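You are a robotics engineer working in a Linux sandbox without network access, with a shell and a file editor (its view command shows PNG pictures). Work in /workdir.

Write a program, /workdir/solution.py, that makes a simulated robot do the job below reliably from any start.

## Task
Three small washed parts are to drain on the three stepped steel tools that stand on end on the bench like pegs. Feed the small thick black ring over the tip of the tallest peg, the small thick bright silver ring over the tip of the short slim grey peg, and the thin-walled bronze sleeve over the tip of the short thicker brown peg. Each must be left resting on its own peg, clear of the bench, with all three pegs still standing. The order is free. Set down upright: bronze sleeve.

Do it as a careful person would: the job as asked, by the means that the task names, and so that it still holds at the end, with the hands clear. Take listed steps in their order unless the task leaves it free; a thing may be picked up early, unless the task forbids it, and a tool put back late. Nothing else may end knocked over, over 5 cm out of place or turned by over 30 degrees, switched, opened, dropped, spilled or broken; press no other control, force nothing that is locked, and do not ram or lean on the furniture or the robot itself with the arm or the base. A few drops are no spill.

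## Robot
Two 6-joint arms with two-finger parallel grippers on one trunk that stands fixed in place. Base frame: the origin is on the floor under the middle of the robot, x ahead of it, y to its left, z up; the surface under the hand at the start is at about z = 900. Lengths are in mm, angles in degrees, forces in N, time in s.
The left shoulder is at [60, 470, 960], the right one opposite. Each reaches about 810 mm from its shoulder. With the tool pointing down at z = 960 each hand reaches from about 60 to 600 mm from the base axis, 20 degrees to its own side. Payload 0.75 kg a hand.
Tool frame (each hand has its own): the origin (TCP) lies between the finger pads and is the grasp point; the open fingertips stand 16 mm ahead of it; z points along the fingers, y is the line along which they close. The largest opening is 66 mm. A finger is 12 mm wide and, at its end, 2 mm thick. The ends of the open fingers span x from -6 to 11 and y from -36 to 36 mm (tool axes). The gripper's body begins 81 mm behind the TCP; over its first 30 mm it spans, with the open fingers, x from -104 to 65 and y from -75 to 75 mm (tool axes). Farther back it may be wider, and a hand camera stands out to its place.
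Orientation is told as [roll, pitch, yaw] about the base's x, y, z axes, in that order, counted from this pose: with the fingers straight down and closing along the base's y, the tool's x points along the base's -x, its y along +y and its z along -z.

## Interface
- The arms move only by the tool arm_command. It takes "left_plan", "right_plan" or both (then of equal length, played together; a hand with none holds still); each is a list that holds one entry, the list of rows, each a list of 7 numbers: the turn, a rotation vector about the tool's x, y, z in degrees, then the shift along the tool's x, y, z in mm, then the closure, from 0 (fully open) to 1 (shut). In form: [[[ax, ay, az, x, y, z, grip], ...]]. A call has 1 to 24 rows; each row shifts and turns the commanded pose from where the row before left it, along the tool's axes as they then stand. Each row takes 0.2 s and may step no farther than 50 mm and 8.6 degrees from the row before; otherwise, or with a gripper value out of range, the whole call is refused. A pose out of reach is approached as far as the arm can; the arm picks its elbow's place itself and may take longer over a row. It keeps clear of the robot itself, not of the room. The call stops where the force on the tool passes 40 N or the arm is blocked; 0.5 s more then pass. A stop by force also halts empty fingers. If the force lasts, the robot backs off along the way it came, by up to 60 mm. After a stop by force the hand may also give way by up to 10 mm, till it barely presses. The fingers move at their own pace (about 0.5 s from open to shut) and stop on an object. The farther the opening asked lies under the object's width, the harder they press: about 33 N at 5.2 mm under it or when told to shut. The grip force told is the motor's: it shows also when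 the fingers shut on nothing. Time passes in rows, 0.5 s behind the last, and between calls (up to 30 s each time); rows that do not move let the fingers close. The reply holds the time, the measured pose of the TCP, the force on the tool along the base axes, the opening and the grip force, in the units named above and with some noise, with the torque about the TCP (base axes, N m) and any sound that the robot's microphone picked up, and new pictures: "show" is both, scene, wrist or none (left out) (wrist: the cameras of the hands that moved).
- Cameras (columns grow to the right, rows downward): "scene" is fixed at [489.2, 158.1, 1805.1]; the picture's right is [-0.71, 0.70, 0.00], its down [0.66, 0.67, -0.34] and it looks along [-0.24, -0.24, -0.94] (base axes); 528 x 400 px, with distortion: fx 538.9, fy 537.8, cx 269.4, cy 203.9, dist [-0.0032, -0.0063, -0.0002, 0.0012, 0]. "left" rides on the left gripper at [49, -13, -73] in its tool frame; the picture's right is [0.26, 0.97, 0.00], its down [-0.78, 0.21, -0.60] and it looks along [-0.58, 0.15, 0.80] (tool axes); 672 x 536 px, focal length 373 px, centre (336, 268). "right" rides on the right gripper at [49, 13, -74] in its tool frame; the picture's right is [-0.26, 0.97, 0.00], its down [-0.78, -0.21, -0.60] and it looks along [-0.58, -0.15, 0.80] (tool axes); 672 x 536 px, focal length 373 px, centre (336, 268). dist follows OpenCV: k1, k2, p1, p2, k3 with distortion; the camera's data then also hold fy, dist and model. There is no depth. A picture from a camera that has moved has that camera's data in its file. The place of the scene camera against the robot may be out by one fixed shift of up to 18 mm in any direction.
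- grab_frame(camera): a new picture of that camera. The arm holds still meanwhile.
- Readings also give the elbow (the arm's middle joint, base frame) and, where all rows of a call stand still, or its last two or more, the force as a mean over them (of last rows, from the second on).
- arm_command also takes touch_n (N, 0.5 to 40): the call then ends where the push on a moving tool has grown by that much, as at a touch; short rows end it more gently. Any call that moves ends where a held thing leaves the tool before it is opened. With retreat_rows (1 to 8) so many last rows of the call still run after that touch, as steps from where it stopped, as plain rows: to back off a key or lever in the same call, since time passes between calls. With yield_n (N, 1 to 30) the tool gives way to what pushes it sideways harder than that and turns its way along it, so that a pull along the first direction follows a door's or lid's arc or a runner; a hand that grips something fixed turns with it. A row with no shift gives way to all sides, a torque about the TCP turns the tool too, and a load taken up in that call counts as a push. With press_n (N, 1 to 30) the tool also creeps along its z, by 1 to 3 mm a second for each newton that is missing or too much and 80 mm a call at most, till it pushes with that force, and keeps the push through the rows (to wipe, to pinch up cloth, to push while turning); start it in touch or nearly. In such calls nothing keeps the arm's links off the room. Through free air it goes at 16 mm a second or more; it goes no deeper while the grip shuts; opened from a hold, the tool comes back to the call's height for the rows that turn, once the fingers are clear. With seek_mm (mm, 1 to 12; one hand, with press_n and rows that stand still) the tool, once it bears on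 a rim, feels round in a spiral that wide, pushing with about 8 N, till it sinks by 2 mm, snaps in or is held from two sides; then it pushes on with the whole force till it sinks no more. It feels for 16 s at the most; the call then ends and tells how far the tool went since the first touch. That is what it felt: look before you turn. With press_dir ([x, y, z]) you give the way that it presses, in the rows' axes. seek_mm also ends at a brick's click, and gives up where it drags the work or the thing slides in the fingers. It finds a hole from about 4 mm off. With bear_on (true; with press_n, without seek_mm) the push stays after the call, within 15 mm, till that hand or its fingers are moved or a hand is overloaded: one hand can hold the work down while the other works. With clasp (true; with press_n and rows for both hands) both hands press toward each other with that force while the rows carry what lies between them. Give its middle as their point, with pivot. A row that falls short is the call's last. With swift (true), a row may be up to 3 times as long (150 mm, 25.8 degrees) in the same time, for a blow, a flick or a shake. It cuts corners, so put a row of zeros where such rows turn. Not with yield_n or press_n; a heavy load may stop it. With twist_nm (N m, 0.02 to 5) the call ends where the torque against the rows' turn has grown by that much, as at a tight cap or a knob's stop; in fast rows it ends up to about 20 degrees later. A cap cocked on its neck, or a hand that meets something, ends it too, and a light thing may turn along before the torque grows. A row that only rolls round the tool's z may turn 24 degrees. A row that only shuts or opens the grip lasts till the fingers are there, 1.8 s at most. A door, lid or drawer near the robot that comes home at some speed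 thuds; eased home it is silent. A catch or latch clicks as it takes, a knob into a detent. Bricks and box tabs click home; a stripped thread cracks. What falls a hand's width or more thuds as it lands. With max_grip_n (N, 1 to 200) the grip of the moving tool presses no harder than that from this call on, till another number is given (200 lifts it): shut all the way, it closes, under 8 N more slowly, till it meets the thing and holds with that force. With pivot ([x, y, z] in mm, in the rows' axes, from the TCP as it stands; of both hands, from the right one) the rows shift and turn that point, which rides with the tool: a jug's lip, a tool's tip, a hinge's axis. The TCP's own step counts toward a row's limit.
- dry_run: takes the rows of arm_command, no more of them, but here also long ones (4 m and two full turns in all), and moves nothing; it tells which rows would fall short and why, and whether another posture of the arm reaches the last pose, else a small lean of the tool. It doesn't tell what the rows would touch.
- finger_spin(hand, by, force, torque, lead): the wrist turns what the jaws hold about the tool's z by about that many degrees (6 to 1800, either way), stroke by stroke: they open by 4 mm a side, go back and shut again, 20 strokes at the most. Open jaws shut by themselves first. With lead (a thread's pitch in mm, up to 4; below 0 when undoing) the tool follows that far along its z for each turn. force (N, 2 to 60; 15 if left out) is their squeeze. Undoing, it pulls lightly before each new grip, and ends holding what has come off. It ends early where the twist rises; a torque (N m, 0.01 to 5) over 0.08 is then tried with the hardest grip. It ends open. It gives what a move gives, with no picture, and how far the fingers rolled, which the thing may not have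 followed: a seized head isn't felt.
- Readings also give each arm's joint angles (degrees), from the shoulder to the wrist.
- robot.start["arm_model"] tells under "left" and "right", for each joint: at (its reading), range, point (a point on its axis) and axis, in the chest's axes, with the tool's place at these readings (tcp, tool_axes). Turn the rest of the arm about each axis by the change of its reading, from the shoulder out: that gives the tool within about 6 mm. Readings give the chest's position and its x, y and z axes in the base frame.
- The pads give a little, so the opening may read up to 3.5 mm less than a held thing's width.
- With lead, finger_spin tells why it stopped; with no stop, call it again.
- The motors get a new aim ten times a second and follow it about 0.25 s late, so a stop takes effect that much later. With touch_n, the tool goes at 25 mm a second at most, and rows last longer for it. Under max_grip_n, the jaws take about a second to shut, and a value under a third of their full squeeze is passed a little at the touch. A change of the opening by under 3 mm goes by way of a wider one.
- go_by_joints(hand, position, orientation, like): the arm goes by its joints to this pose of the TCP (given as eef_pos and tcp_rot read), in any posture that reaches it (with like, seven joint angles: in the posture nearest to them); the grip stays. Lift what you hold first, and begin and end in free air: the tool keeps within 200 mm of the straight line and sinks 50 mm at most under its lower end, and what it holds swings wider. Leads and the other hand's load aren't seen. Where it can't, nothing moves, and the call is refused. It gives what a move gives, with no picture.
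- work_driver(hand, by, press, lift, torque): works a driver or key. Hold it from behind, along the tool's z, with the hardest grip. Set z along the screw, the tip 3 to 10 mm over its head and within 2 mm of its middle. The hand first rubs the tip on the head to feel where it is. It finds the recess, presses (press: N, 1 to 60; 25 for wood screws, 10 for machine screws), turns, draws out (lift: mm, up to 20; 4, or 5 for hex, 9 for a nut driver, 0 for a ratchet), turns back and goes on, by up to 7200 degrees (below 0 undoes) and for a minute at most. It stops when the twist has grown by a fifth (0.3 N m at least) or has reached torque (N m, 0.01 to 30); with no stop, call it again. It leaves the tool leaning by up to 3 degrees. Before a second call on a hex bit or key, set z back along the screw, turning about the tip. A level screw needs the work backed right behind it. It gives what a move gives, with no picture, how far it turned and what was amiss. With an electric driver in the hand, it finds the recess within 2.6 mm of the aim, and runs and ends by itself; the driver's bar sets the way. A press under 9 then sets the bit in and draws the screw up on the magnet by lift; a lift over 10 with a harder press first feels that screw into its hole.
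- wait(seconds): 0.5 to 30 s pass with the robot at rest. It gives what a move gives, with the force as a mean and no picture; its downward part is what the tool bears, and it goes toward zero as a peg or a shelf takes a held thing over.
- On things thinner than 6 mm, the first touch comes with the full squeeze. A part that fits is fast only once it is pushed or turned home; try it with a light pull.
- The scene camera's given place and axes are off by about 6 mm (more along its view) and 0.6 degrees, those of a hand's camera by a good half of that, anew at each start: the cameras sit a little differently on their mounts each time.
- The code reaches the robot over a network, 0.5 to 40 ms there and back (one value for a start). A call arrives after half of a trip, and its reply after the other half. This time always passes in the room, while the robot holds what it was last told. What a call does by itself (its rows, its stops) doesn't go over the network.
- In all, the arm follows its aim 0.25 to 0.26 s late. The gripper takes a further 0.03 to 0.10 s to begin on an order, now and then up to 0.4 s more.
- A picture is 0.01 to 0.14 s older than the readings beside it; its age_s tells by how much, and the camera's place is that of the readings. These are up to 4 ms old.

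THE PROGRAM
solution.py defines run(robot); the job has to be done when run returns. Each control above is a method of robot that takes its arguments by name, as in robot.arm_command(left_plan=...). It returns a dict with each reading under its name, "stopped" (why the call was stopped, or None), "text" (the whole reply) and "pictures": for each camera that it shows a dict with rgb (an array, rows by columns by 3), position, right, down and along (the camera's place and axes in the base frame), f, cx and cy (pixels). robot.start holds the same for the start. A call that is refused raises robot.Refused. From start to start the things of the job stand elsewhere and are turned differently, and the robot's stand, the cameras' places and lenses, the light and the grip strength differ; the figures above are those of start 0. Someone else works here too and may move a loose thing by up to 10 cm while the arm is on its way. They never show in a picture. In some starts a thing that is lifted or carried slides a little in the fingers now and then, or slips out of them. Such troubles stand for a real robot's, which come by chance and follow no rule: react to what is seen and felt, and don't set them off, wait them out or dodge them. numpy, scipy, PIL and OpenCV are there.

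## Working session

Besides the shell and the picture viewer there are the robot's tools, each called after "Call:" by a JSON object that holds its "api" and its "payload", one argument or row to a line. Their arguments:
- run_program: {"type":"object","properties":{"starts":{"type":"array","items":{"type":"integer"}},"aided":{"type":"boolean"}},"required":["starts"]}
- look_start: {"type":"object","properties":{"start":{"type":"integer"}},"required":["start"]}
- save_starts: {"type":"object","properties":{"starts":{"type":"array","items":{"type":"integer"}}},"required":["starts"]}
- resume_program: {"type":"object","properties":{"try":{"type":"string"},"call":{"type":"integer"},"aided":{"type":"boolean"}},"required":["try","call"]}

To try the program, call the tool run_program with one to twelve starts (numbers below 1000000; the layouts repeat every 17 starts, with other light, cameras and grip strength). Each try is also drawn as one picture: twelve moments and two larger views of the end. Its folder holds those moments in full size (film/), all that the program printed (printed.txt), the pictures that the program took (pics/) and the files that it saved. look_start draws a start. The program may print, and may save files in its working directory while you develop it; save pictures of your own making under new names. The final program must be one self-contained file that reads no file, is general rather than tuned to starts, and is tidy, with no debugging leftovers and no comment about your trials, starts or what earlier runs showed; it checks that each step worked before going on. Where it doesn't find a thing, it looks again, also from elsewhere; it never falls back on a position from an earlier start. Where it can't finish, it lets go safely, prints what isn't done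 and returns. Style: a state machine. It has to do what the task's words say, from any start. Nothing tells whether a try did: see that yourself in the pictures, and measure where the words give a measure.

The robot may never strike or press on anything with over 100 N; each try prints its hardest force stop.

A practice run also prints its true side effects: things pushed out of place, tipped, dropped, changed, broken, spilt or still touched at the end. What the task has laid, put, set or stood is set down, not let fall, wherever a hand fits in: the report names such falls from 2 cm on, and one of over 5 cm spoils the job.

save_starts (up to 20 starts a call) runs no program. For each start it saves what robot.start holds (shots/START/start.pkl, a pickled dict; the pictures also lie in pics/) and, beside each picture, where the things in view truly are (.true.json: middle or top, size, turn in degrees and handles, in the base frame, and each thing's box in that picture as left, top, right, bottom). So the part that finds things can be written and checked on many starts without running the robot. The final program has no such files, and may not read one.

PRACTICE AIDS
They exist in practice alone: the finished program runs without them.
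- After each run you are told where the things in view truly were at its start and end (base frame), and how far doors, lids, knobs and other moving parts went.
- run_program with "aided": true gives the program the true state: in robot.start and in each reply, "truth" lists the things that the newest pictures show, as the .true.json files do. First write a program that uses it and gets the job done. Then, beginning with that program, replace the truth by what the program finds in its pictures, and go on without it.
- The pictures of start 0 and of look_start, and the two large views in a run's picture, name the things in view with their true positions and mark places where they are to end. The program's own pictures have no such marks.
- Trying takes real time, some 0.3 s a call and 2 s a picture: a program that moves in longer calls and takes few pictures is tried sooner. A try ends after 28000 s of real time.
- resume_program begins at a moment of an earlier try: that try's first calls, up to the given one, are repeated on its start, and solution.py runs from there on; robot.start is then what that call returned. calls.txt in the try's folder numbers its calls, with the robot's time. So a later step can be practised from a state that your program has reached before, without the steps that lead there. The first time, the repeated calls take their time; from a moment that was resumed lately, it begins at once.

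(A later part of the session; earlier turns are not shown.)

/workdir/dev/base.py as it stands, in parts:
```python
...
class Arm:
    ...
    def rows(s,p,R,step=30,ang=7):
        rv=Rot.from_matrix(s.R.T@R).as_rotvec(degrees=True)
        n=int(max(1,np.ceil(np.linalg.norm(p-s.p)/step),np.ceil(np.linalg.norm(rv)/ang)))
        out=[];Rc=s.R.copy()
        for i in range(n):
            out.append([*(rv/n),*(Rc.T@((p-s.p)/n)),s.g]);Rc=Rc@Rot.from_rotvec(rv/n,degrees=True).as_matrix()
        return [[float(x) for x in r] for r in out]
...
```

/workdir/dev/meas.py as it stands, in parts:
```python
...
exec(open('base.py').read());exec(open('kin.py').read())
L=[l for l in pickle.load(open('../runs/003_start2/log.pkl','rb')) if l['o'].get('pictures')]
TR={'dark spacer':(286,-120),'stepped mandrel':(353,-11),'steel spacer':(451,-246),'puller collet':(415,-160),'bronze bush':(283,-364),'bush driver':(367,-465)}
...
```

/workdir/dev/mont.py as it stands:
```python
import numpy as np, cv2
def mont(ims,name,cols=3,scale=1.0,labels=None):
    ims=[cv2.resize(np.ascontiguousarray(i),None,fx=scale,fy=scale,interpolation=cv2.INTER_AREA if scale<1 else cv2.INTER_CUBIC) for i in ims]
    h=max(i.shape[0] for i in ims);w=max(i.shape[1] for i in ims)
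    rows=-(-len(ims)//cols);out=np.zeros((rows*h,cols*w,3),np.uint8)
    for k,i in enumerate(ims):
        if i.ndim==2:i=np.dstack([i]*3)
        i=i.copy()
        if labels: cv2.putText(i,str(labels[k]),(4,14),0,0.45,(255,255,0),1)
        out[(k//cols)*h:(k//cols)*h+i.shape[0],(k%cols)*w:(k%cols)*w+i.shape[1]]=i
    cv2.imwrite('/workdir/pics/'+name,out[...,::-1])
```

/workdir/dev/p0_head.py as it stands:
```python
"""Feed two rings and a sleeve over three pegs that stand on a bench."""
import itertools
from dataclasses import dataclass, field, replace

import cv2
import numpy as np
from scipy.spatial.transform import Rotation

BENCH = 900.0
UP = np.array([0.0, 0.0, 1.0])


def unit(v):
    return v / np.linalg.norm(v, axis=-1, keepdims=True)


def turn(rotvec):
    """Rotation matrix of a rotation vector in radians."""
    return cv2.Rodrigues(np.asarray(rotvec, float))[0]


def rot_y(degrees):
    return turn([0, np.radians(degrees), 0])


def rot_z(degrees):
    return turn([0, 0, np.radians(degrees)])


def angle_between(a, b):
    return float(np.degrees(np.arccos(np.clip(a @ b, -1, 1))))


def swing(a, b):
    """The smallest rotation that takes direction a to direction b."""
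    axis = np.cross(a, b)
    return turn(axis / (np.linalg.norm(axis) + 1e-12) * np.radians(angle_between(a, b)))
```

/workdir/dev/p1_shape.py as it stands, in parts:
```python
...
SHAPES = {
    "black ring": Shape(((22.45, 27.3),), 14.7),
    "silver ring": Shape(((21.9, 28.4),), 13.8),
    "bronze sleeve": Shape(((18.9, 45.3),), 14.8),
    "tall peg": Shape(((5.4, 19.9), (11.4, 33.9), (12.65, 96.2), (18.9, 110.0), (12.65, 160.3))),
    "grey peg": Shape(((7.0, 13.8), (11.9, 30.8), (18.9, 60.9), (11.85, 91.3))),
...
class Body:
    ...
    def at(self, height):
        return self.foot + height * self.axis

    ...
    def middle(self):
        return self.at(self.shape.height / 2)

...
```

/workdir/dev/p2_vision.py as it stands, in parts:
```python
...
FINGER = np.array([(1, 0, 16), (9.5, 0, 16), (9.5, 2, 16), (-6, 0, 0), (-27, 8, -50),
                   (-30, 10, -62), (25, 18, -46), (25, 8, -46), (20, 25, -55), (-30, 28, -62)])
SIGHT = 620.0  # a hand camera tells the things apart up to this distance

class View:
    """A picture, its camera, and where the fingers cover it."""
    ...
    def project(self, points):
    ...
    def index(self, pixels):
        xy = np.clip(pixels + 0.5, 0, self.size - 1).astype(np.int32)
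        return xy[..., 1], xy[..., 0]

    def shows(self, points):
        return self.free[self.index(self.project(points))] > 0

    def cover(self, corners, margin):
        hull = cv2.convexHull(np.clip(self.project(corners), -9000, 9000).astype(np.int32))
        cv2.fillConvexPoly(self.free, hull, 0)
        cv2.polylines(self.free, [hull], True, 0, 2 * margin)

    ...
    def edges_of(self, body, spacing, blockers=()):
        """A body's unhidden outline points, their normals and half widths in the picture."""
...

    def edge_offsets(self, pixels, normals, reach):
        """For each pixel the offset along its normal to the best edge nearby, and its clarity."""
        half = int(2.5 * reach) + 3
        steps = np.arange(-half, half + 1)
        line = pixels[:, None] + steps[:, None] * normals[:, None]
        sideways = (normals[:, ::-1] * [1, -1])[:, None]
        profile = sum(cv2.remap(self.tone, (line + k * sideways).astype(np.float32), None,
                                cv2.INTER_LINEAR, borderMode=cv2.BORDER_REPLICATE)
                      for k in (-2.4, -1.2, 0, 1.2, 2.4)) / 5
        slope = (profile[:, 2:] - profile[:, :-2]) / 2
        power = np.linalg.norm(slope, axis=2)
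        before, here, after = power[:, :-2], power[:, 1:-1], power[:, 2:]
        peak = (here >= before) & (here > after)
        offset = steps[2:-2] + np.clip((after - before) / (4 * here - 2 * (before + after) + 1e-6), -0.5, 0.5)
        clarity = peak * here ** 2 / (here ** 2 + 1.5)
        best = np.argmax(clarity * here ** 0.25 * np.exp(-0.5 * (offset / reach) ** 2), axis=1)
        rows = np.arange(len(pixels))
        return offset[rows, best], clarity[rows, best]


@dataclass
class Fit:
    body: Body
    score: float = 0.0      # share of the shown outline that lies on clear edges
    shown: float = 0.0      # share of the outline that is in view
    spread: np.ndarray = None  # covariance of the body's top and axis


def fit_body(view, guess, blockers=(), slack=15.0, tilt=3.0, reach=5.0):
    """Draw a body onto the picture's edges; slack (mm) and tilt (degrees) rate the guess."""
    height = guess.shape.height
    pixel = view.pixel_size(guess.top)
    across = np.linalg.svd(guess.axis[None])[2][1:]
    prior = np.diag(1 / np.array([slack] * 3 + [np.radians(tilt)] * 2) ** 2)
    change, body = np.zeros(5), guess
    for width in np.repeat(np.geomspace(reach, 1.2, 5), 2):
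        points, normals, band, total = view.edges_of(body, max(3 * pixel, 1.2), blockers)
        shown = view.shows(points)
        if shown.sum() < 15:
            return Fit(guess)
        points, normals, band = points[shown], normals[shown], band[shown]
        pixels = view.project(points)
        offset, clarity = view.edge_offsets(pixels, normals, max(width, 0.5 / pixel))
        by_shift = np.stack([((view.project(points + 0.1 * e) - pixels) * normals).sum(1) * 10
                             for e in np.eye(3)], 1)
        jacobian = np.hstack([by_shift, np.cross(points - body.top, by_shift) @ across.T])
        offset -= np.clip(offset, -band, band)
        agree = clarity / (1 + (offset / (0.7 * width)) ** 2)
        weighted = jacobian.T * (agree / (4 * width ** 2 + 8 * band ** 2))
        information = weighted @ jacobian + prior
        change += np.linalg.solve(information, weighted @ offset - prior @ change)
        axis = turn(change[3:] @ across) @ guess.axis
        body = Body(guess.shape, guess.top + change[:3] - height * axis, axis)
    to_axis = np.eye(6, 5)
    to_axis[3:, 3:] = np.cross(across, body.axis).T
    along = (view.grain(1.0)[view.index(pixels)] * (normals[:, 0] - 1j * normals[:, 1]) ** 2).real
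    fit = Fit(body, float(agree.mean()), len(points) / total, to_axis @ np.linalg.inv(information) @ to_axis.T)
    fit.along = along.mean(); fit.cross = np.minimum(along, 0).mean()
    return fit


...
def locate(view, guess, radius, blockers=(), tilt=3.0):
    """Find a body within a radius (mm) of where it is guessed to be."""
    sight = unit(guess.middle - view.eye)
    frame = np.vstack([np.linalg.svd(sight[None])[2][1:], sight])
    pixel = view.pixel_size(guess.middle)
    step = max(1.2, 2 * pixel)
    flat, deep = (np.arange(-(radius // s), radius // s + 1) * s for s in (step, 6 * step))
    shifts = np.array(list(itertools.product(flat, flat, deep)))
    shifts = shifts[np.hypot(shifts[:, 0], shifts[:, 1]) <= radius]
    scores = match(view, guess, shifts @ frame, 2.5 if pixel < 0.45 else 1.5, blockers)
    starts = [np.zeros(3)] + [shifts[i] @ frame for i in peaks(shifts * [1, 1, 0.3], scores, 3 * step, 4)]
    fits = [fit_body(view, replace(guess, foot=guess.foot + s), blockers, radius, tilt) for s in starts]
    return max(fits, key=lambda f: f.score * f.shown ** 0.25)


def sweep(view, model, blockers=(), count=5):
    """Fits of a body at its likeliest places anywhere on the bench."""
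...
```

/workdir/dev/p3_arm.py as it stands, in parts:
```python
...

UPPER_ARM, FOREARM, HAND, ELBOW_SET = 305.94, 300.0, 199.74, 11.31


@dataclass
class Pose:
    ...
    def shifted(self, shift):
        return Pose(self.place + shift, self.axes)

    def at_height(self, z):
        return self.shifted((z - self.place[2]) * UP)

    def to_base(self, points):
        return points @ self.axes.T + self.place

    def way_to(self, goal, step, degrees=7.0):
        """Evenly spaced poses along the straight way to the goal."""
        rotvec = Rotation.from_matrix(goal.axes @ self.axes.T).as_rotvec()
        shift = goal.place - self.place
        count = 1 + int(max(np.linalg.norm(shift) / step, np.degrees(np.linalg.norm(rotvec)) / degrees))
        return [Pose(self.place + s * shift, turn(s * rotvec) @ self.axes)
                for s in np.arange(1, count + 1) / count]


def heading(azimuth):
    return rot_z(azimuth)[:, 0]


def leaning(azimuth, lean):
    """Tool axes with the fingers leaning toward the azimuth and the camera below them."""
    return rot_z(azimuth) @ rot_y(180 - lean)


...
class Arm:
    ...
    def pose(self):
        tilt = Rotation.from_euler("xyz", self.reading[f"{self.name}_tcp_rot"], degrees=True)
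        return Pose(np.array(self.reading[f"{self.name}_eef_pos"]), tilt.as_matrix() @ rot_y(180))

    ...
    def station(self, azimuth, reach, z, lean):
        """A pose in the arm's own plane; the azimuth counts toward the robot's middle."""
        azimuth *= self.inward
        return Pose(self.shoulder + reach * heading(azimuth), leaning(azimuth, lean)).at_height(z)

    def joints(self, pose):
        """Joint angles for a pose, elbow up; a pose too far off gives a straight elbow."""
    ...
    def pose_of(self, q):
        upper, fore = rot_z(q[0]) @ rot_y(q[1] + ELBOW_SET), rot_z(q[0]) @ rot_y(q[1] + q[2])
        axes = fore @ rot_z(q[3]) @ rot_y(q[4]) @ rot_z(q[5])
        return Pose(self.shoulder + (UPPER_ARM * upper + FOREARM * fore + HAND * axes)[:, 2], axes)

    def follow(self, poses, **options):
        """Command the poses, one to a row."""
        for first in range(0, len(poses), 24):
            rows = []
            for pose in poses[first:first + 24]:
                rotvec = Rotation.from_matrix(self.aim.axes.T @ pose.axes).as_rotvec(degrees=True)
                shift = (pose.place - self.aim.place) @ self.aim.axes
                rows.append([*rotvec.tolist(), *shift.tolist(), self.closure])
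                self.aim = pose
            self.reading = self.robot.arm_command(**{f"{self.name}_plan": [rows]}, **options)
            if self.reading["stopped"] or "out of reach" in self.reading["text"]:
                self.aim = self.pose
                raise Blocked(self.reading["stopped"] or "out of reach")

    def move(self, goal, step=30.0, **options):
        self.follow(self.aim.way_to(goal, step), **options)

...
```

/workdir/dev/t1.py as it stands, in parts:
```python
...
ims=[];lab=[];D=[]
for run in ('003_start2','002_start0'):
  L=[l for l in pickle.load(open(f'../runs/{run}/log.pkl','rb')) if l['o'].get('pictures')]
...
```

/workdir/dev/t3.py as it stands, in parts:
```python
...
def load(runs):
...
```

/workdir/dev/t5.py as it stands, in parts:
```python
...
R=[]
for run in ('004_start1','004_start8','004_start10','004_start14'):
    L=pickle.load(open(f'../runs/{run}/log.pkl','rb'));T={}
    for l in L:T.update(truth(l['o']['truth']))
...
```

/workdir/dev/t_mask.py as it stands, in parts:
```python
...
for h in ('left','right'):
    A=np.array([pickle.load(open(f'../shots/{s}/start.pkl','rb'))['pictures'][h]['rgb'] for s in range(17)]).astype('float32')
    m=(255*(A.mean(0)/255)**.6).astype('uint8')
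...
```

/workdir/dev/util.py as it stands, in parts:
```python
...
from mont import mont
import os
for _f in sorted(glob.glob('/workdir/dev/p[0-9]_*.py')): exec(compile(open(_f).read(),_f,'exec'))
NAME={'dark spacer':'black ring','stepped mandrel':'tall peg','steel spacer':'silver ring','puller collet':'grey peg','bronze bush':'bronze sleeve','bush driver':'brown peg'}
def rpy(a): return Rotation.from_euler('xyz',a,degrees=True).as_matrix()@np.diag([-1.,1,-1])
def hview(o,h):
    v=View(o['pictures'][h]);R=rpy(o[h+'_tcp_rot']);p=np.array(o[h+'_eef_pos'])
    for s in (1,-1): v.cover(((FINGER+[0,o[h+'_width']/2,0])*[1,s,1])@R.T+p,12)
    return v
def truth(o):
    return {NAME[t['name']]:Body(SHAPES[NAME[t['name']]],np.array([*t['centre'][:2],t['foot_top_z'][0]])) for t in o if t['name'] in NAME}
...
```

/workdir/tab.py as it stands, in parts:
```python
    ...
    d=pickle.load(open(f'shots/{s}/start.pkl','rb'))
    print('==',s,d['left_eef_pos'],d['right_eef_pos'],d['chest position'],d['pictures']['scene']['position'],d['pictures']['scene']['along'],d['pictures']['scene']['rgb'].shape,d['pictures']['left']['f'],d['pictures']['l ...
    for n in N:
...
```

```bash
cd /workdir/dev && cat > t6.py <<'E'
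from util import *
def circ(b,r,z):
    e=np.linalg.svd(b.axis[None])[2][1:];a=np.linspace(0,6.28,48);return b.at(z)+r*np.c_[np.cos(a),np.sin(a)]@e
def col(v,P):
    P=P[v.shows(P)];return np.median(v.rgb[v.index(v.project(P))],0).astype(float)
S=[]
for run in ('003_start2','004_start1','004_start8','004_start10','004_start14'):
    L=[l for l in pickle.load(open(f'../runs/{run}/log.pkl','rb')) if l['o'].get('pictures')];T={}
    for l in L:T.update(truth(l['o']['truth']))
    S+=[(l['o'],l['hand'],T) for l in L if l['tag'] not in('scene','other')]
for s in range(17):
    o=pickle.load(open(f'../shots/{s}/start.pkl','rb'));T=truth(json.load(open(f'../shots/{s}/pics/000_scene.true.json'))['things']);S+=[(o,h,T) for h in('left','right')]
R={n:[] for n in list(SHAPES)[:3]}
for o,h,T in S:
    v=hview(o,h)
    for n in R:
        b=T[n];d=np.linalg.norm(b.top-v.eye)
        if d>500 or v.shows(v.edges_of(b,3)[0]).mean()<.8:continue
        f=locate(v,b,15+.08*d)
        if f.score<.7 or f.shown<.7:continue
        b=f.body;top=col(v,circ(b,(b.shape.radius+b.shape.bore)/2,b.shape.height));bg=col(v,circ(b,55,0))
        g=fit_body(v,replace(b,shape=SHAPES['silver ring' if n=='black ring' else 'black ring']))
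        R[n].append([top.mean()/bg.mean(),top.mean(),(top[0]/top[2])/(bg[0]/bg[2]),f.score-g.score,angle_between(unit(v.eye-b.top),UP)])
for n in R:
    A=np.array(R[n]);A=A[np.argsort(A[:,0])];print(n,len(A));print(np.percentile(A,[0,10,50,90,100],axis=0).T)
    if n=='silver ring':print(A[:4])
    if n=='black ring':print(A[-3:])
L=[l for l in pickle.load(open('../runs/003_start2/log.pkl','rb')) if l['tag']=='other'];ims=[]
for l,k in zip(L,(0,1,0)):
    o=l['o'];v=View(o['pictures']['left']);p=Pose(np.array(o['right_eef_pos']),rpy(o['right_tcp_rot']))
    X,Z=np.meshgrid(np.arange(-130,130,.5),np.arange(-250,40,.5));P=np.zeros(X.shape+(3,));P[...,k]=X;P[...,2]=Z
    im=cv2.remap(v.rgb,v.project(p.to_base(P)).astype('float32'),None,cv2.INTER_CUBIC);im=(255*(im/255.)**.6).astype('uint8')
    im[20::40,20::40]=im[21::40,20::40]=im[20::40,21::40]=(255,255,0);cv2.circle(im,(260,500),4,(255,0,0));ims.append(im)
mont(ims,'m.png',3,.9)
E
python3 t6.py
```

```text
black ring 26
[[ 0.63  0.66  0.71  0.8   0.88]
 [35.67 37.58 44.67 50.5  65.33]
 [ 0.9   0.93  0.94  0.97  1.  ]
 [-0.05 -0.02  0.01  0.04  0.19]
 [18.92 22.21 35.53 54.56 68.78]]
[[ 0.81 47.67  0.97 -0.02 26.39]
 [ 0.87 56.83  0.95 -0.01 23.82]
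 [ 0.88 65.33  0.93  0.19 68.78]]
silver ring 32
[[  0.56   1.31   1.5    1.91   2.33]
 [ 40.5   78.35  96.92 131.13 150.17]
 [  0.93   0.98   1.03   1.09   1.32]
 [  0.03   0.04   0.08   0.13   0.15]
 [ 18.93  22.24  34.44  48.27  80.29]]
[[ 0.56 40.5   1.32  0.13 70.43]
 [ 1.2  92.33  1.07  0.03 41.63]
 [ 1.29 86.    0.93  0.05 80.29]
 [ 1.31 97.5   0.98  0.06 31.72]]
bronze sleeve 32
[[  1.29   1.32   1.48   1.7    2.  ]
 [ 82.5   89.35 109.83 141.15 156.  ]
 [  1.17   1.35   1.42   1.47   1.62]
 [  0.27   0.35   0.41   0.47   0.58]
 [  9.31  16.52  34.93  48.09  71.96]]
```

View /workdir/pics/m.png

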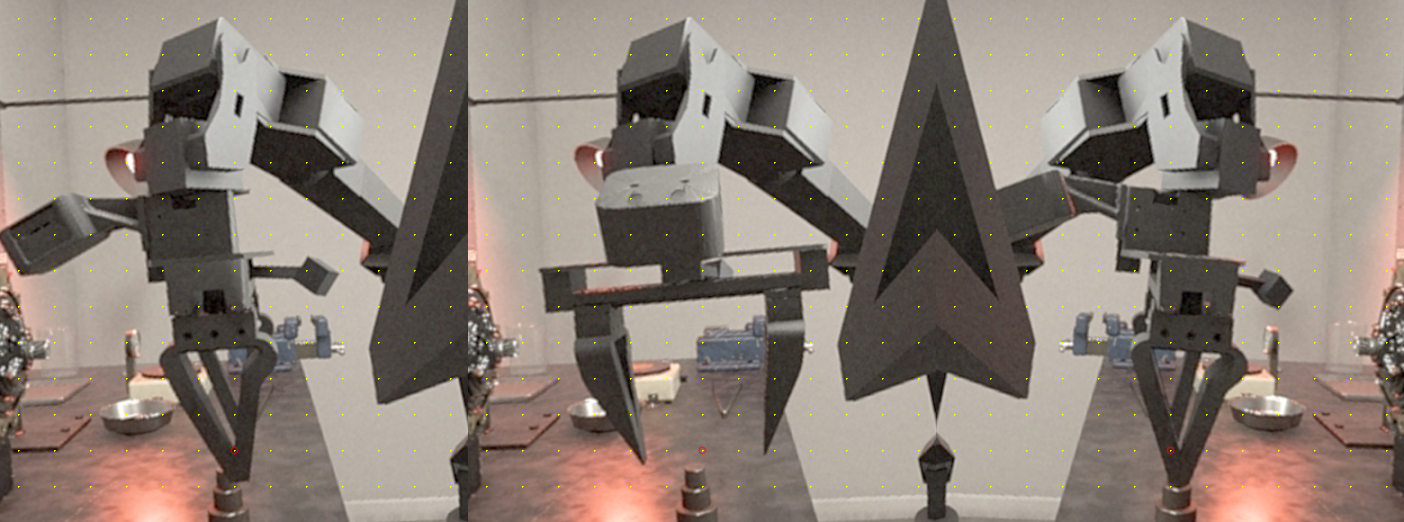

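```bash
cd /workdir/dev && python3 - <<'E'
s=open('p2_vision.py').read()
s=s.replace('''    fit = Fit(body, float(agree.mean()), len(points) / total, to_axis @ np.linalg.inv(information) @ to_axis.T)
    fit.along = along.mean(); fit.cross = np.minimum(along, 0).mean()
    return fit
''','''    return Fit(body, float(agree.mean() + along.mean()) / 2, len(points) / total,
               to_axis @ np.linalg.inv(information) @ to_axis.T)
''').replace("SIGHT = 620.0","SIGHT = 560.0")
s=s.replace('''    score: float = 0.0      # share of the shown outline that lies on clear edges
    shown: float = 0.0      # share''','''    score: float = 0.0         # how well the outline lies on and runs along edges, up to 1
    shown: float = 0.0         # share''')
s=s.replace('''    def edge_offsets(''','''    def share_shown(self, body, blockers=()):
        points, _, _, total = self.edges_of(body, 5.0, blockers)
        return self.shows(points).sum() / total

    def brightness(self, ring):
        """Log ratio of a ring's top face to what lies around it; 0 where the view can't tell."""
        if not 12 < angle_between(unit(self.eye - ring.top), ring.axis) < 62:
            return 0.0
        a = np.linspace(0, 2 * np.pi, 48)
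        circle = np.column_stack([np.cos(a), np.sin(a)]) @ across(ring.axis)
        levels = []
        for points in (ring.top + circle * (ring.shape.radius + ring.shape.bore) / 2, ring.foot + 55 * circle):
            points = points[self.shows(points)]
            if len(points) < 16:
                return 0.0
            levels.append(np.median(self.rgb[self.index(self.project(points))].mean(1)) + 1)
        return float(np.log(levels[0] / levels[1]))

    def edge_offsets(''')
s=s.replace('''@dataclass
class Fit:''','''class HandView(View):
    """The picture of an arm's last reading."""

    def __init__(self, arm):
        super().__init__(arm.reading["pictures"][arm.name])
        self.arm = arm
        self.read = self.pose = arm.pose
        for side in (1, -1):
            self.cover(self.pose.to_base((FINGER + [0, arm.opening / 2, 0]) * [1, side, 1]), 12)

    def stand_at(self, pose):
        """Put the camera where it is when the tool has this pose."""
        rotation = pose.axes @ self.pose.axes.T
        self.eye = rotation @ (self.eye - self.pose.place) + pose.place
        self.axes = self.axes @ rotation.T
        self.pose = pose


@dataclass
class Fit:''')
s=s.replace("across = np.linalg.svd(guess.axis[None])[2][1:]","hinges = across(guess.axis)").replace("@ across.T","@ hinges.T").replace("change[3:] @ across","change[3:] @ hinges").replace("np.cross(across, body.axis)","np.cross(hinges, body.axis)").replace("np.linalg.svd(sight[None])[2][1:]","across(sight)")
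open('p2_vision.py','w').write(s)
s=open('p0_head.py').read()
s=s.replace('''def turn(''','''def across(direction):
    """Two unit vectors square to a direction, as rows."""
    return np.linalg.svd(direction[None])[2][1:]


def turn(''')
open('p0_head.py','w').write(s)
s=open('p1_shape.py').read()
s=s.replace('''}


@dataclass
class Body''','''}
PEG_OF = {"black ring": "tall peg", "silver ring": "grey peg", "bronze sleeve": "brown peg"}
SHADE = {"black ring": -1, "silver ring": 1}  # darker or brighter than the bench


@dataclass
class Body''')
open('p1_shape.py','w').write(s)
s=open('p3_arm.py').read()
a=s.index('    def move(self')
s=s[:a]+'''    def move(self, goal, step=20.0, **options):
        self.follow(self.aim.way_to(goal, step), **options)

    def rest(self, rows=1, **options):
        self.follow([self.aim] * rows, **options)

    def grip(self, closure):
        self.closure = closure
        self.rest(4)

'''
s=s.replace('''    def follow(''','''    def strain(self, pose):
        """How near the pose comes to the arm's limits: 0 at ease, infinite beyond them."""
        q = self.joints(pose)
        room = np.minimum(q - JOINT_RANGE[0], JOINT_RANGE[1] - q)
        return np.inf if room.min() < 0 else float((np.maximum(1 - room / JOINT_EASE, 0) ** 2).sum())

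    def arc(self, start, goal):
        """Poses from start to goal with all joints turning evenly, a row's step apart."""
        a, b = self.joints(start), self.joints(goal)
        for count in itertools.count(1 + int(np.abs(b - a).max() / 7)):
            poses = [self.pose_of(q) for q in np.linspace(a, b, count + 1)]
            if all(len(p.way_to(q, 30.0)) == 1 for p, q in zip(poses, poses[1:])):
                return poses[1:]

    def follow(''')
s=s.replace('''199.74, 11.31
''','''199.74, 11.31
JOINT_RANGE = np.array([[-120, -80, 26, -150, 10, -168], [120, 66, 160, 150, 122, 168]])
JOINT_EASE = np.array([10, 10, 30, 20, 15, 10])
''')
s=s.replace('''    def way_to(''','''    def carry(self, body):
        """A body given in the tool frame, in the base frame."""
        return body.moved(self.axes, self.place)

    def take(self, body):
        """A body given in the base frame, in the tool frame."""
        return body.moved(self.axes.T, -self.place @ self.axes)

    def way_to(''')
open('p3_arm.py','w').write(s)
E
cat > p4_atlas.py <<'E'

# ------------------------------------------------------------------ map

class Atlas:
    """One Kalman filter for where the things stand and for how each arm's readings err.

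    An arm's error is a fixed turn in its tool's axes, a fixed turn in its own plane and a
    fixed shift, and a further turn and shift that change as the posture does.
    """
    ERROR = np.repeat([np.radians(3.0), np.radians(1.5), 5.0, np.radians(0.8), 3.0], 3)

    def __init__(self):
        self.slots = {"left": np.arange(15), "right": np.arange(15, 30)}
        self.slots.update({name: np.arange(2) + 30 + 2 * i for i, name in enumerate(SHAPES)})
        self.cov = np.diag(np.r_[self.ERROR, self.ERROR, np.ones(2 * len(SHAPES))] ** 2)
        self.mean = np.zeros(len(self.cov))
        self.standing = set()
        self.last_view = {}

    def body(self, name):
        return Body(SHAPES[name], np.r_[self.mean[self.slots[name]], BENCH])

    def _turn_axes(self, arm, pose):
        return np.hstack([pose.axes, rot_z(arm.azimuth(pose.place)), np.eye(3, 9, 3)])

    def true_pose(self, arm, pose, sign=1):
        """Where the tool is when it reads so; with sign -1, what it reads when it is there."""
        error = sign * self.mean[self.slots[arm.name]]
        return Pose(pose.place + error[6:9] + error[12:],
                    turn(self._turn_axes(arm, pose) @ error) @ pose.axes)

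    def turn_to(self, view):
        """Make this the current view: let the changing errors fade and place its camera."""
        last = self.last_view.get(view.arm.name, view)
        if last is not view:
            moved = (5 + np.linalg.norm(view.read.place - last.read.place)
                     + 150 * np.linalg.norm(view.read.axes - last.read.axes))
            kept = np.exp(-(moved / 300) ** 1.5)
            slots = self.slots[view.arm.name][9:]
            self.mean[slots] *= kept
            self.cov[slots] *= kept
            self.cov[:, slots] *= kept
            self.cov[slots, slots] += (1 - kept ** 2) * self.ERROR[9:] ** 2
        self.last_view[view.arm.name] = view
        view.stand_at(self.true_pose(view.arm, view.read))

    def _jacobian(self, view, name, top):
        jacobian = np.zeros((5, len(self.mean)))
        by_turn = np.vstack([np.cross(top - view.pose.place, np.eye(3)).T, np.cross(UP, np.eye(3)).T[:2]])
        jacobian[:, self.slots[view.arm.name]] = by_turn @ self._turn_axes(view.arm, view.read)
        jacobian[:3, self.slots[view.arm.name]] -= np.eye(3, 15, 6) + np.eye(3, 15, 12)
        jacobian[:2, self.slots[name]] = np.eye(2)
        return jacobian

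    def doubt(self, view, name):
        """Standard error (mm) of where the current view expects a thing."""
        jacobian = self._jacobian(view, name, self.body(name).top)[:3]
        return float(np.sqrt(np.linalg.eigvalsh(jacobian @ self.cov @ jacobian.T)[-1]))

    def absorb(self, view, name, fit, anew=False):
        """Take in a sighting unless it is implausible; anew: the thing may stand anywhere."""
        mean, cov, slots, top = self.mean.copy(), self.cov.copy(), self.slots[name], fit.body.top
        if anew:
            mean[slots] = top[:2]
            cov[slots] = cov[:, slots] = 0
            cov[slots, slots] = 300.0 ** 2
        sight = top - view.eye
        noise = fit.spread[:5, :5] + np.diag([0.1, 0.1, 0.1, np.radians(0.3), np.radians(0.3)]) ** 2
        noise[:3, :3] += 0.004 ** 2 * np.outer(sight, sight) + 0.0015 ** 2 * (sight @ sight) * np.eye(3)
        jacobian = self._jacobian(view, name, top)
        surprise = np.r_[top - np.r_[mean[slots], BENCH + SHAPES[name].height], fit.body.axis[:2]]
        weight = np.linalg.inv(jacobian @ cov @ jacobian.T + noise)
        DBG('absorb', name, anew, round(fit.score, 2), round(fit.shown, 2), surprise * [1, 1, 1, 57, 57], round(surprise @ weight @ surprise, 1))
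        if surprise @ weight @ surprise > 25:
            return False
        gain = cov @ jacobian.T @ weight
        self.mean, cov = mean + gain @ surprise, cov - gain @ jacobian @ cov
        self.cov = (cov + cov.T) / 2
        self.standing.add(name)
        self.turn_to(view)
        return True

E
cat > p5_plan.py <<'E'

# ------------------------------------------------------------------ planning

# The open hand as boxes in the tool frame: least and greatest (x, |y|, z).
HAND_BOXES = np.array([
    [(-1, 33, 6), (11, 38, 16)], [(-9, 33, -6), (14, 43, 6)], [(-16, 33, -22), (19, 50, -6)],
    [(-24, 35, -40), (25, 58, -22)], [(-31, 38, -78), (31, 64, -40)],  # fingers
    [(-28, 0, -105), (33, 77, -78)],                                   # rail
    [(33, 0, -104), (66, 28, -78)], [(-124, 0, -165), (-25, 26, -100)],  # cameras
    [(-42, 0, -240), (35, 40, -105)]], float)                          # wrist
PAD = np.array([3.0, 0.0, 5.0])
# Where the point to be gripped lies in the tool frame as the hand closes in on it.
CLOSING_IN = np.array([(15, 0, 135), (18, 0, 70), (12, 0, 32), PAD])
PEG_IN_SIGHT = np.array([16.0, 0.0, 120.0])  # the camera sees this place past a held part
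HOVER = 28.0
LEANS = np.arange(0.0, 56.0, 4.0)
BEST_LEAN = 28.0


def grip_point(part):
    return part.at(part.shape.height / 2 + 5.5)


def seat_height(peg):
    return peg.shape.steps[-2][1]


def cloud(bodies):
    """Points on the bodies, each taken as wide below as it is anywhere above."""
    a = np.linspace(0, 2 * np.pi, 14, endpoint=False)
    points = [np.array([[0.0, 0.0, 0.0]])]
    for body in bodies:
        circle = np.column_stack([np.cos(a), np.sin(a)]) @ across(body.axis)
        for z in np.r_[np.arange(4, body.shape.height - 4, 11), [z for _, z in body.shape.steps[-3:]]]:
            points.append(body.at(z) + circle * max(r for r, top in body.shape.steps if top >= z))
    return np.vstack(points)


def clearance(pose, points, held=None):
    """Least distance from the hand, and what it holds, to the points."""
    local = (points - pose.place) @ pose.axes
    folded = np.column_stack([local[:, 0], np.abs(local[:, 1]), local[:, 2]])[:, None]
    outside = np.maximum(np.maximum(HAND_BOXES[:, 0] - folded, folded - HAND_BOXES[:, 1]), 0)
    least = np.sqrt((outside ** 2).sum(2).min())
    if held:
        size = np.hypot(held.shape.radius, held.shape.height / 2)
        least = min(least, np.linalg.norm(local - held.middle, axis=1).min() - size)
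    return least


def closing_in(part, axes):
    """The poses on the way to gripping a part."""
    return [Pose(grip_point(part) - axes @ point, axes) for point in CLOSING_IN]


def holding_upright(held, axes, foot):
    """The pose nearest to these axes that holds a part upright with its foot at this place."""
    axes = swing(axes @ held.axis, UP) @ axes
    return Pose(foot - axes @ held.foot, axes)


def sighting(peg, axes):
    return Pose(peg.top - 20 * UP - axes @ PEG_IN_SIGHT, axes)


def feeding(held, peg, axes):
    """The poses that putting a held part on a peg and leaving it there will pass."""
    hover = holding_upright(held, axes, peg.top + HOVER * UP)
    seated = holding_upright(held, axes, peg.at(seat_height(peg)))
    return [sighting(peg, hover.axes), hover, seated, closing_in(seated.carry(held), seated.axes)[1]]


def best_azimuth(arm, target, lean, poses_for, points):
    """Cost and tool axes of the best side from which to work at a target with this lean."""
    best = (np.inf, None)
    for aside in sorted(np.arange(-150, 151, 10), key=abs):
        cost = (aside / 70) ** 2
        if cost >= best[0]:
            break
        axes = leaning(arm.azimuth(target.foot) + aside, lean)
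        poses = poses_for(axes)
        cost += 4 * max(arm.strain(pose) for pose in poses)
        if cost < best[0]:
            room = min(clearance(pose, points) for pose in poses)
            cost += np.inf if room < 4 else (max(22 - room, 0) / 6) ** 2
            best = min(best, (cost, axes), key=lambda option: option[0])
    return best


def raised(arm, pose, z):
    """The pose lifted to a height and, where need be, drawn in or leaned out to stay in reach."""
    azimuth = arm.azimuth(pose.place)
    for inward, lean in sorted(itertools.product(range(0, 161, 20), range(0, 41, 5)),
                               key=lambda change: change[0] + 4 * change[1]):
        axes = rot_z(azimuth) @ rot_y(-lean) @ rot_z(-azimuth) @ pose.axes
        lifted = Pose(pose.place - inward * heading(azimuth), axes).at_height(max(z, pose.place[2]))
        if arm.strain(lifted) < np.inf:
            return lifted
    return pose


def route(arm, start, goal, points, held):
    """The lowest way up, across and down that keeps well clear of the points."""
    best = (-np.inf, None)
    for z in BENCH + np.arange(100, 281, 30):
        first, last = raised(arm, start, z), raised(arm, goal, z)
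        over = [first] + arm.arc(first, last)
        room = min(min(clearance(pose, points, held), pose.place[2] - BENCH - 55) for pose in over)
        if room > best[0]:
            best = (room, start.way_to(first, 25.0) + over[1:] + last.way_to(goal, 25.0))
        if room > 32:
            break
    return best[1]

E
cat > p6_job.py <<'E'

# ------------------------------------------------------------------ the job

SAG = 5.0 * UP
# Azimuth, reach, height and lean of an arm's resting place and of its lookouts.
PARK = (-5, 200, 1230, 15)
LOOKOUTS = [[(30, 210, 1230, 10), (58, 270, 1230, 14), (50, 410, 1200, 20)],
            [(5, 190, 1230, 5), (60, 170, 1230, 5), (68, 400, 1200, 18), (25, 390, 1200, 18)],
            [(0, 330, 1200, 14), (42, 320, 1180, 8), (58, 500, 1160, 28), (38, 520, 1160, 32)]]


@dataclass
class Plan:
    cost: float
    arm: Arm
    part: str
    pick: np.ndarray   # tool axes at the part
    place: np.ndarray  # tool axes at the peg


class Job:
    """The state machine: each state is a method that returns the next one."""

    def __init__(self, robot):
        self.arms = [Arm(robot, "right"), Arm(robot, "left")]
        self.arm = self.arms[0]
        self.atlas = Atlas()
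        self.plan = None
        self.held = None   # the part in the fingers, in the tool frame
        self.on_peg = set()
        self.tries = dict.fromkeys(PEG_OF, 0)

    # ---- what is known

    @property
    def tool(self):
        return self.atlas.true_pose(self.arm, self.arm.pose)

    @property
    def peg(self):
        return self.atlas.body(PEG_OF[self.plan.part])

    @property
    def missing(self):
        placed = self.atlas.standing | self.on_peg | ({self.plan.part} if self.held else set())
        return [name for name in SHAPES if name not in placed]

    def seated(self, part):
        peg = self.atlas.body(PEG_OF[part])
        return Body(SHAPES[part], peg.at(seat_height(peg)))

    def bodies(self, *without):
        found = {name: self.atlas.body(name) for name in sorted(self.atlas.standing)}
        found.update({part: self.seated(part) for part in sorted(self.on_peg)})
        return [body for name, body in found.items() if name not in without]

    def blockers(self, view, name):
        held = [(view.pose.carry(self.held), 1.5)] if self.held else []
        return [(body, 2.5) for body in self.bodies(name)] + held

    # ---- seeing

    def look(self, *names):
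        """Take a picture and follow the held part and the named things, or all, in it."""
        self.arm.rest(show="wrist")
        view = HandView(self.arm)
        self.atlas.turn_to(view)
        seen = {self.plan.part} if self.held and self.track_held(view) else set()
        nearest = sorted(self.atlas.standing & set(names or SHAPES),
                         key=lambda name: np.linalg.norm(self.atlas.body(name).middle - view.eye))
        return view, seen | {name for name in nearest if self.track(view, name, name in names)}

    def track(self, view, name, wanted):
        """Confirm a thing where it is expected; forget it if it should show there and doesn't."""
        body, blockers = self.atlas.body(name), self.blockers(view, name)
        shown, distance = view.share_shown(body, blockers), np.linalg.norm(body.middle - view.eye)
        if shown < (0.05 if wanted else 0.5) or distance > SIGHT:
            return False
        fit = fit_body(view, body, blockers, 5.0, 1.5)
        if fit.score > 0.6 and self.atlas.absorb(view, name, fit):
            return True
        fit = locate(view, body, min(8 + 3 * self.atlas.doubt(view, name), 35), blockers)
        if fit.score > 0.5 and self.atlas.absorb(view, name, fit):
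            return True
        if fit.score > 0.62 and fit.shown > 0.5 and self.atlas.absorb(view, name, fit, anew=True):
            return True
        DBG('MISS', name, round(shown, 2), round(distance), round(fit.score, 2))
        if shown > 0.7 and distance < 450:
            self.atlas.standing.discard(name)
        return False

    def track_held(self, view):
        guess = view.pose.carry(self.held)
        fit = fit_body(view, guess, (), 4.0, 4.0, 8.0)
        if fit.score < 0.65:
            fits = [fit]
            for degrees in (0, -12, 12):
                rotation = turn(np.radians(degrees) * view.pose.axes[:, 1])
                turned = guess.moved(rotation, view.pose.place - rotation @ view.pose.place)
                fits.append(locate(view, turned, 12.0, tilt=8.0))
            fit = max(fits, key=lambda f: f.score)
        DBG('held', round(fit.score, 2), round(fit.shown, 2), view.pose.take(fit.body).foot, view.pose.take(fit.body).axis * 57.3)
        if fit.score < 0.5:
            return False
        self.held = view.pose.take(fit.body)
        return True

    def sightings(self, view):
        """What in this view may be one of the missing things."""
        self.atlas.turn_to(view)
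        found = []
        for name in self.missing:
            for fit in sweep(view, Body(SHAPES[name], BENCH * UP), self.blockers(view, name)):
                if fit.shown > 0.6:
                    merit = fit.score - 0.15 * (1 - fit.shown) - (0.1 if name in PEG_OF else 0)
                    if name in SHADE:
                        merit -= 0.3 * (SHADE[name] * view.brightness(fit.body) < 0.08)
                    found.append((merit, name, view, fit.body.moved(view.pose.axes.T, -view.pose.place @ view.pose.axes)))
        return found

    def adopt(self, sightings, least):
        """Enter the best of the sightings into the map."""
        for merit, name, view, local in sorted(sightings, key=lambda s: -s[0]):
            if merit > least and name in self.missing:
                self.atlas.turn_to(view)
                fit = fit_body(view, view.pose.carry(local), self.blockers(view, name))
                alone = all(np.linalg.norm((fit.body.middle - b.middle)[:2]) > 34 for b in self.bodies())
                DBG('adopt', name, round(merit, 2), fit.body.foot, alone)
                if alone and fit.score > least:
                    self.atlas.absorb(view, name, fit, anew=True)

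    # ---- moving

    def command_for(self, pose):
        return self.atlas.true_pose(self.arm, pose, -1).shifted(SAG)

    def travel(self, command):
        self.arm.follow(route(self.arm, self.arm.aim, command, cloud(self.bodies()), self.held))

    def park(self):
        goal = self.arm.station(*PARK)
        if np.linalg.norm(self.arm.aim.place - goal.place) > 20:
            self.travel(goal)

    def use(self, arm):
        """Work with this arm, the other one resting out of its way."""
        if arm is not self.arm:
            self.park()
            self.arm = arm

    def steer(self, goal, step=12.0):
        """Move the command by as much as the tool now lacks of the goal."""
        tool, aim = self.tool, self.arm.aim
        self.arm.move(Pose(aim.place + goal.place - tool.place, goal.axes @ tool.axes.T @ aim.axes), step)

    def nudge(self, shift):
        self.arm.move(self.arm.aim.shifted(shift), 6.0)

    def offset(self):
        """Height of the held part's foot over the peg's tip, and the level shift that centres it."""
        part, peg = self.tool.carry(self.held), self.peg
        gap = part.foot[2] - peg.top[2]
        aside = (peg.top - part.at(np.clip(-gap, 0, part.shape.height) / 2)) * [1, 1, 0]
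        DBG('offset', round(gap, 1), aside[:2], part.axis[:2] * 57.3)
        return gap, aside

    def gripping(self):
        return abs(self.arm.opening + 1 - 2 * SHAPES[self.plan.part].radius) < 5

    # ---- states

    def begin(self):
        for self.arm in self.arms:
            self.park()
        return self.survey

    def survey(self):
        """Look over the bench from more and more places until nothing is missing."""
        views = []
        for lookouts, least in zip(LOOKOUTS, (0.6, 0.57, 0.54)):
            found = [s for view in views for s in self.sightings(view)]
            for arm in sorted(self.arms, key=lambda a: a is not self.arm):
                for lookout in lookouts:
                    if not self.missing:
                        return self.choose
                    self.use(arm)
                    self.travel(arm.station(*lookout))
                    views.append(self.look()[0])
                    found += self.sightings(views[-1])
                    self.adopt(found, 0.68)
            self.adopt(found, least)
        return self.choose

    def choose(self):
        """Choose the part, the arm and the hand's lean and sides that leave the most room."""
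        best = Plan(np.inf, None, None, None, None)
        for name, peg_name in PEG_OF.items():
            if not {name, peg_name} <= self.atlas.standing or self.tries[name] >= 6:
                continue
            part, peg = self.atlas.body(name), self.atlas.body(peg_name)
            around_part, around_peg = cloud(self.bodies(name)), cloud(self.bodies(name, peg_name))
            for lean, arm in itertools.product(sorted(LEANS, key=lambda a: abs(a - BEST_LEAN)), self.arms):
                cost = ((lean - BEST_LEAN) / 12) ** 2 + self.tries[name]
                if cost >= best.cost:
                    break
                held = closing_in(part, leaning(0, lean))[-1].take(part)
                at_part, pick = best_azimuth(arm, part, lean, lambda axes: closing_in(part, axes), around_part)
                if cost + at_part < best.cost:
                    at_peg, place = best_azimuth(arm, peg, lean, lambda axes: feeding(held, peg, axes), around_peg)
                    best = min(best, Plan(cost + at_part + at_peg, arm, name, pick, place), key=lambda p: p.cost)
        if best.arm is None:
            return self.finish
        DBG('PLAN', best.part, best.arm.name, round(best.cost, 1), round(angle_between(best.pick[:, 2], -UP)))
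        self.plan = best
        self.tries[best.part] += 1
        self.use(best.arm)
        return self.approach

    def approach(self):
        """Close in on the part by stages, looking at each whether all is still in place."""
        name = self.plan.part
        planned = self.atlas.body(name).foot
        for stage in range(len(CLOSING_IN) - 1):
            goal = closing_in(self.atlas.body(name), self.plan.pick)[stage]
            if stage == 0:
                self.travel(self.command_for(goal))
            else:
                self.steer(goal)
            if name not in self.look()[1]:
                self.atlas.standing.discard(name)
            if name not in self.atlas.standing:
                return self.survey
            if np.linalg.norm(self.atlas.body(name).foot - planned) > 15:
                return self.choose
        return self.grasp

    def grasp(self):
        part = self.atlas.body(self.plan.part)
        goal = closing_in(part, self.plan.pick)[-1]
        self.steer(goal.shifted(12 * UP))
        for _ in range(10):
            lack = goal.place - self.tool.place
            DBG('lack', lack)
            if np.abs(lack).max() < 1.6:
                break
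            self.nudge(np.clip(0.7 * lack, -5, 5))
        self.arm.grip(1.0)
        DBG('grip', self.arm.opening, goal.place - self.tool.place)
        self.atlas.standing.discard(self.plan.part)
        if not self.gripping():
            self.arm.grip(0.0)
            return self.survey
        self.held = self.tool.take(part)
        self.held.foot[1] -= self.held.middle[1]
        return self.lift

    def lift(self):
        self.arm.move(self.arm.aim.shifted(50 * UP), 12.0)
        if self.plan.part not in self.look(self.plan.part)[1]:
            return self.finish
        return self.carry

    def carry(self):
        peg = PEG_OF[self.plan.part]
        self.travel(self.command_for(feeding(self.held, self.peg, self.plan.place)[0]))
        if peg not in self.look(peg)[1]:
            return self.finish
        for _ in range(2):
            self.steer(feeding(self.held, self.peg, self.plan.place)[1])
            self.look(peg)
        return self.align

    def align(self):
        """Sink to just over the tip and centre the bore on it, as a new picture must confirm."""
        peg = PEG_OF[self.plan.part]
        confirmed = False
        for _ in range(50):
            gap, aside = self.offset()
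            if gap < 7 and np.linalg.norm(aside) < (0.9 if confirmed else 0.7):
                if confirmed:
                    return self.feed
                confirmed = self.look(peg)[1] == {peg, self.plan.part}
            else:
                self.nudge(0.6 * aside + UP * max(np.clip(gap, 4, 5.5) - gap, -5))
                confirmed = False
        return self.finish

    def feed(self):
        """Lower the part along the peg to its seat."""
        depth = self.peg.shape.height - seat_height(self.peg)
        looked = gap = self.offset()[0]
        stalls = 0
        for _ in range(40):
            before, (gap, aside) = gap, self.offset()
            if gap + depth < 1.3:
                return self.release
            if looked - gap > 11:
                self.look(PEG_OF[self.plan.part])
                gap, aside = self.offset()
                looked = gap
            self.nudge(0.5 * aside - UP * np.clip(0.8 * (gap + depth - 0.5), 1.0, 3.5))
        return self.finish

    def release(self):
        self.look(PEG_OF[self.plan.part])
        self.arm.grip(0.0)
        self.held = None
        self.on_peg.add(self.plan.part)
        self.nudge(10 * UP)
        self.steer(closing_in(self.seated(self.plan.part), self.tool.axes)[1])
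        view, seen = self.look(PEG_OF[self.plan.part])
        fit = locate(view, self.seated(self.plan.part), 8.0, [(self.peg, 1.0)])
        DBG('CHECK', seen, round(fit.score, 2), fit.body.foot - self.seated(self.plan.part).foot, fit.body.axis * 57.3)
        return self.choose

    def finish(self):
        self.park()
        for part, peg in PEG_OF.items():
            if part not in self.on_peg:
                print(f"Not done: the {part} is not on the {peg}.")


def run(robot):
    state = Job(robot).begin
    while state:
        DBG('STATE', state.__name__)
        state = state()
E
cat > dbg.py <<'E'


import pickle, time as _time
_LOG=[];_T={}
def DBG(*a):
    with np.printoptions(precision=1,suppress=True,linewidth=200): print(len(_LOG),*a)
class _Spy:
    def __init__(s,r): s._r=r
    def __getattr__(s,n): return getattr(s._r,n)
    def arm_command(s,**k):
        o=s._r.arm_command(**k);_LOG.append((k,o))
        if o['stopped'] or 'sound' in o['text'] or 'out of reach' in o['text']: DBG('REPLY',o['stopped'],[l for l in o['text'].split('\n') if 'sound' in l or 'reach' in l or 'stop' in l])
        if o.get('truth') and o.get('pictures'):
            T={t['name']:t for t in o['truth']};_T.update(T)
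            for a,b in (('dark spacer','stepped mandrel'),('steel spacer','puller collet'),('bronze bush','bush driver')):
                if a in T and b in _T and T[a]['centre'][2]>935 and o[list(o['pictures'])[0]+'_width']<55:
                    d=np.subtract(_T[b]['centre'],T[a]['centre'])[:2]
                    if abs(d).max()<20: DBG('   TRUE',a,'gap',T[a]['foot_top_z'][0]-_T[b]['foot_top_z'][1],d,'tilt',T[a]['tilt'],_T[b]['tilt'])
        return o
_run=run
def run(robot):
    t=_time.time()
    try: _run(_Spy(robot))
    finally:
        pickle.dump((robot.start,_LOG),open('log.pkl','wb'));print('\n'*40,'real',round(_time.time()-t),'cpu',round(_time.process_time()))
E
cat > build.sh <<'E'
#!/bin/bash
# build.sh dev|final
cd /workdir/dev
if [ "$1" = final ]; then cat p[0-9]_*.py | grep -v '^ *DBG(' > ../solution.py; else cat p[0-9]_*.py dbg.py > ../solution.py; fi
python3 -m py_compile ../solution.py && wc -l ../solution.py
E
chmod +x build.sh; sed -i 's/^import os$/import os\ndef DBG(*a):\n    if os.environ.get("V"): print(*a)/' util.py
python3 - <<'E'
s=open('/workdir/dev/dbg.py').read()
s=s.replace("print(len(_LOG),*a)","print(len(_LOG),*a,file=_F,flush=True)").replace("_LOG=[];","_F=open('dbg.txt','w');_LOG=[];").replace("'\\n'*40,","")
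open('/workdir/dev/dbg.py','w').write(s)
E
cat > t7.py <<'E'
from util import *
import types
for s in range(17):
    st=pickle.load(open(f'../shots/{s}/start.pkl','rb'));J=Job(types.SimpleNamespace(start=st));J.use=lambda a:None
    T=truth(json.load(open(f'../shots/{s}/pics/000_scene.true.json'))['things'])
    for n,b in T.items():J.atlas.mean[J.atlas.slots[n]]=b.foot[:2];J.atlas.standing.add(n)
    if s==0:print([[round(J.arm.strain(J.arm.station(*l)),1) for l in L] for L in LOOKOUTS+[[PARK]]])
    out=[];t=time.time()
    while J.choose()==J.approach:
        p=J.plan;part=J.atlas.body(p.part);g=closing_in(part,p.pick);f=feeding(g[-1].take(part),J.peg,p.place)
        az=lambda R,b:round((np.degrees(np.arctan2(-R[0,1],R[1,1]))-p.arm.azimuth(b.foot)+180)%360-180)
        out.append(f"{p.part[:3]} {p.arm.name[0]} c{p.cost:.1f} l{angle_between(p.pick[:,2],-UP):.0f} az{az(p.pick,part)},{az(p.place,J.peg)} r{min(clearance(x,cloud(J.bodies(p.part))) for x in g):.0f},{min(clearance(x,cloud(J.bodies(p.part,PEG_OF[p.part]))) for x in f):.0f}")
        J.atlas.standing.discard(p.part);J.on_peg.add(p.part)
    print(s,len(T),' | '.join(out),round(time.time()-t,1))
E
python3 t7.py; ./build.sh dev
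```

```text
[[0.2, 0.0, 0.0], [0.7, 0.9, 0.0, 0.0], [0.0, 0.0, 0.0, 0.0], [0.0]]
0 6 bla l c0.0 l28 az0,0 r31,92 | bro r c0.0 l28 az0,0 r75,117 | sil r c0.0 l28 az0,10 r26,22 0.1
1 6 sil l c0.0 l28 az0,0 r25,33 | bro r c0.0 l28 az0,0 r62,48 | bla l c2.4 l44 az-30,0 r155,46 0.5
2 6 bla r c0.0 l28 az0,0 r54,96 | sil r c0.1 l28 az20,0 r21,77 | bro r c1.2 l24 az-50,0 r83,231 0.1
3 6 bla l c0.0 l28 az0,0 r59,132 | bro r c0.3 l24 az0,0 r78,82 | sil r c7.3 l20 az70,0 r7,63 0.7
4 6 sil r c0.0 l28 az0,0 r65,23 | bro r c0.1 l28 az0,0 r62,46 | bla l c0.4 l32 az0,0 r59,255 0.2
5 6 sil r c0.1 l28 az0,0 r64,50 | bla r c1.6 l40 az-10,0 r37,128 | bro r c5.3 l4 az-50,0 r17,85 0.9
6 6 bro r c0.0 l28 az0,0 r83,44 | bla l c2.4 l44 az-30,0 r53,59 | sil r c2.7 l24 az0,20 r99,14 0.8
7 6 bla l c0.5 l24 az-20,0 r55,101 | bro r c0.9 l32 az60,0 r20,229 | sil r c2.0 l40 az0,0 r30,92 0.8
8 6 bla l c0.0 l28 az0,0 r108,148 | bro r c0.2 l28 az-30,0 r20,73 | sil r c2.9 l24 az-110,0 r20,79 0.9
9 6 bro r c0.0 l28 az0,0 r100,123 | bla l c1.3 l40 az-20,0 r70,99 | sil r c2.7 l44 az-20,0 r83,25 0.6
10 6 bro r c0.0 l28 az-10,0 r24,71 | bla l c0.6 l36 az-10,0 r49,88 | sil r c3.0 l28 az-100,0 r17,22 0.9
11 6 bla l c0.0 l28 az0,0 r73,84 | bro r c0.0 l28 az0,0 r33,256 | sil r c3.1 l44 az-20,20 r107,24 0.5
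12 6 bro r c0.2 l24 az0,0 r31,93 | sil r c0.0 l28 az0,0 r34,40 | bla l c1.6 l40 az20,0 r163,128 0.4
13 6 bro r c0.1 l28 az0,0 r105,55 | bla l c0.1 l28 az0,0 r33,155 | sil l c0.8 l28 az-30,0 r24,47 0.3
14 6 sil r c0.2 l28 az-30,0 r22,27 | bro r c1.2 l24 az-50,0 r71,131 | bla l c4.1 l36 az-90,0 r16,53 1.5
15 6 bro r c0.0 l28 az0,0 r64,118 | bla l c0.0 l28 az-10,0 r28,133 | sil l c0.7 l36 az0,0 r31,41 0.1
16 6 bla l c0.0 l28 az0,0 r69,58 | bro r c0.0 l28 az0,0 r42,223 | sil r c2.3 l40 az-20,50 r50,23 0.6
1063 ../solution.py
```

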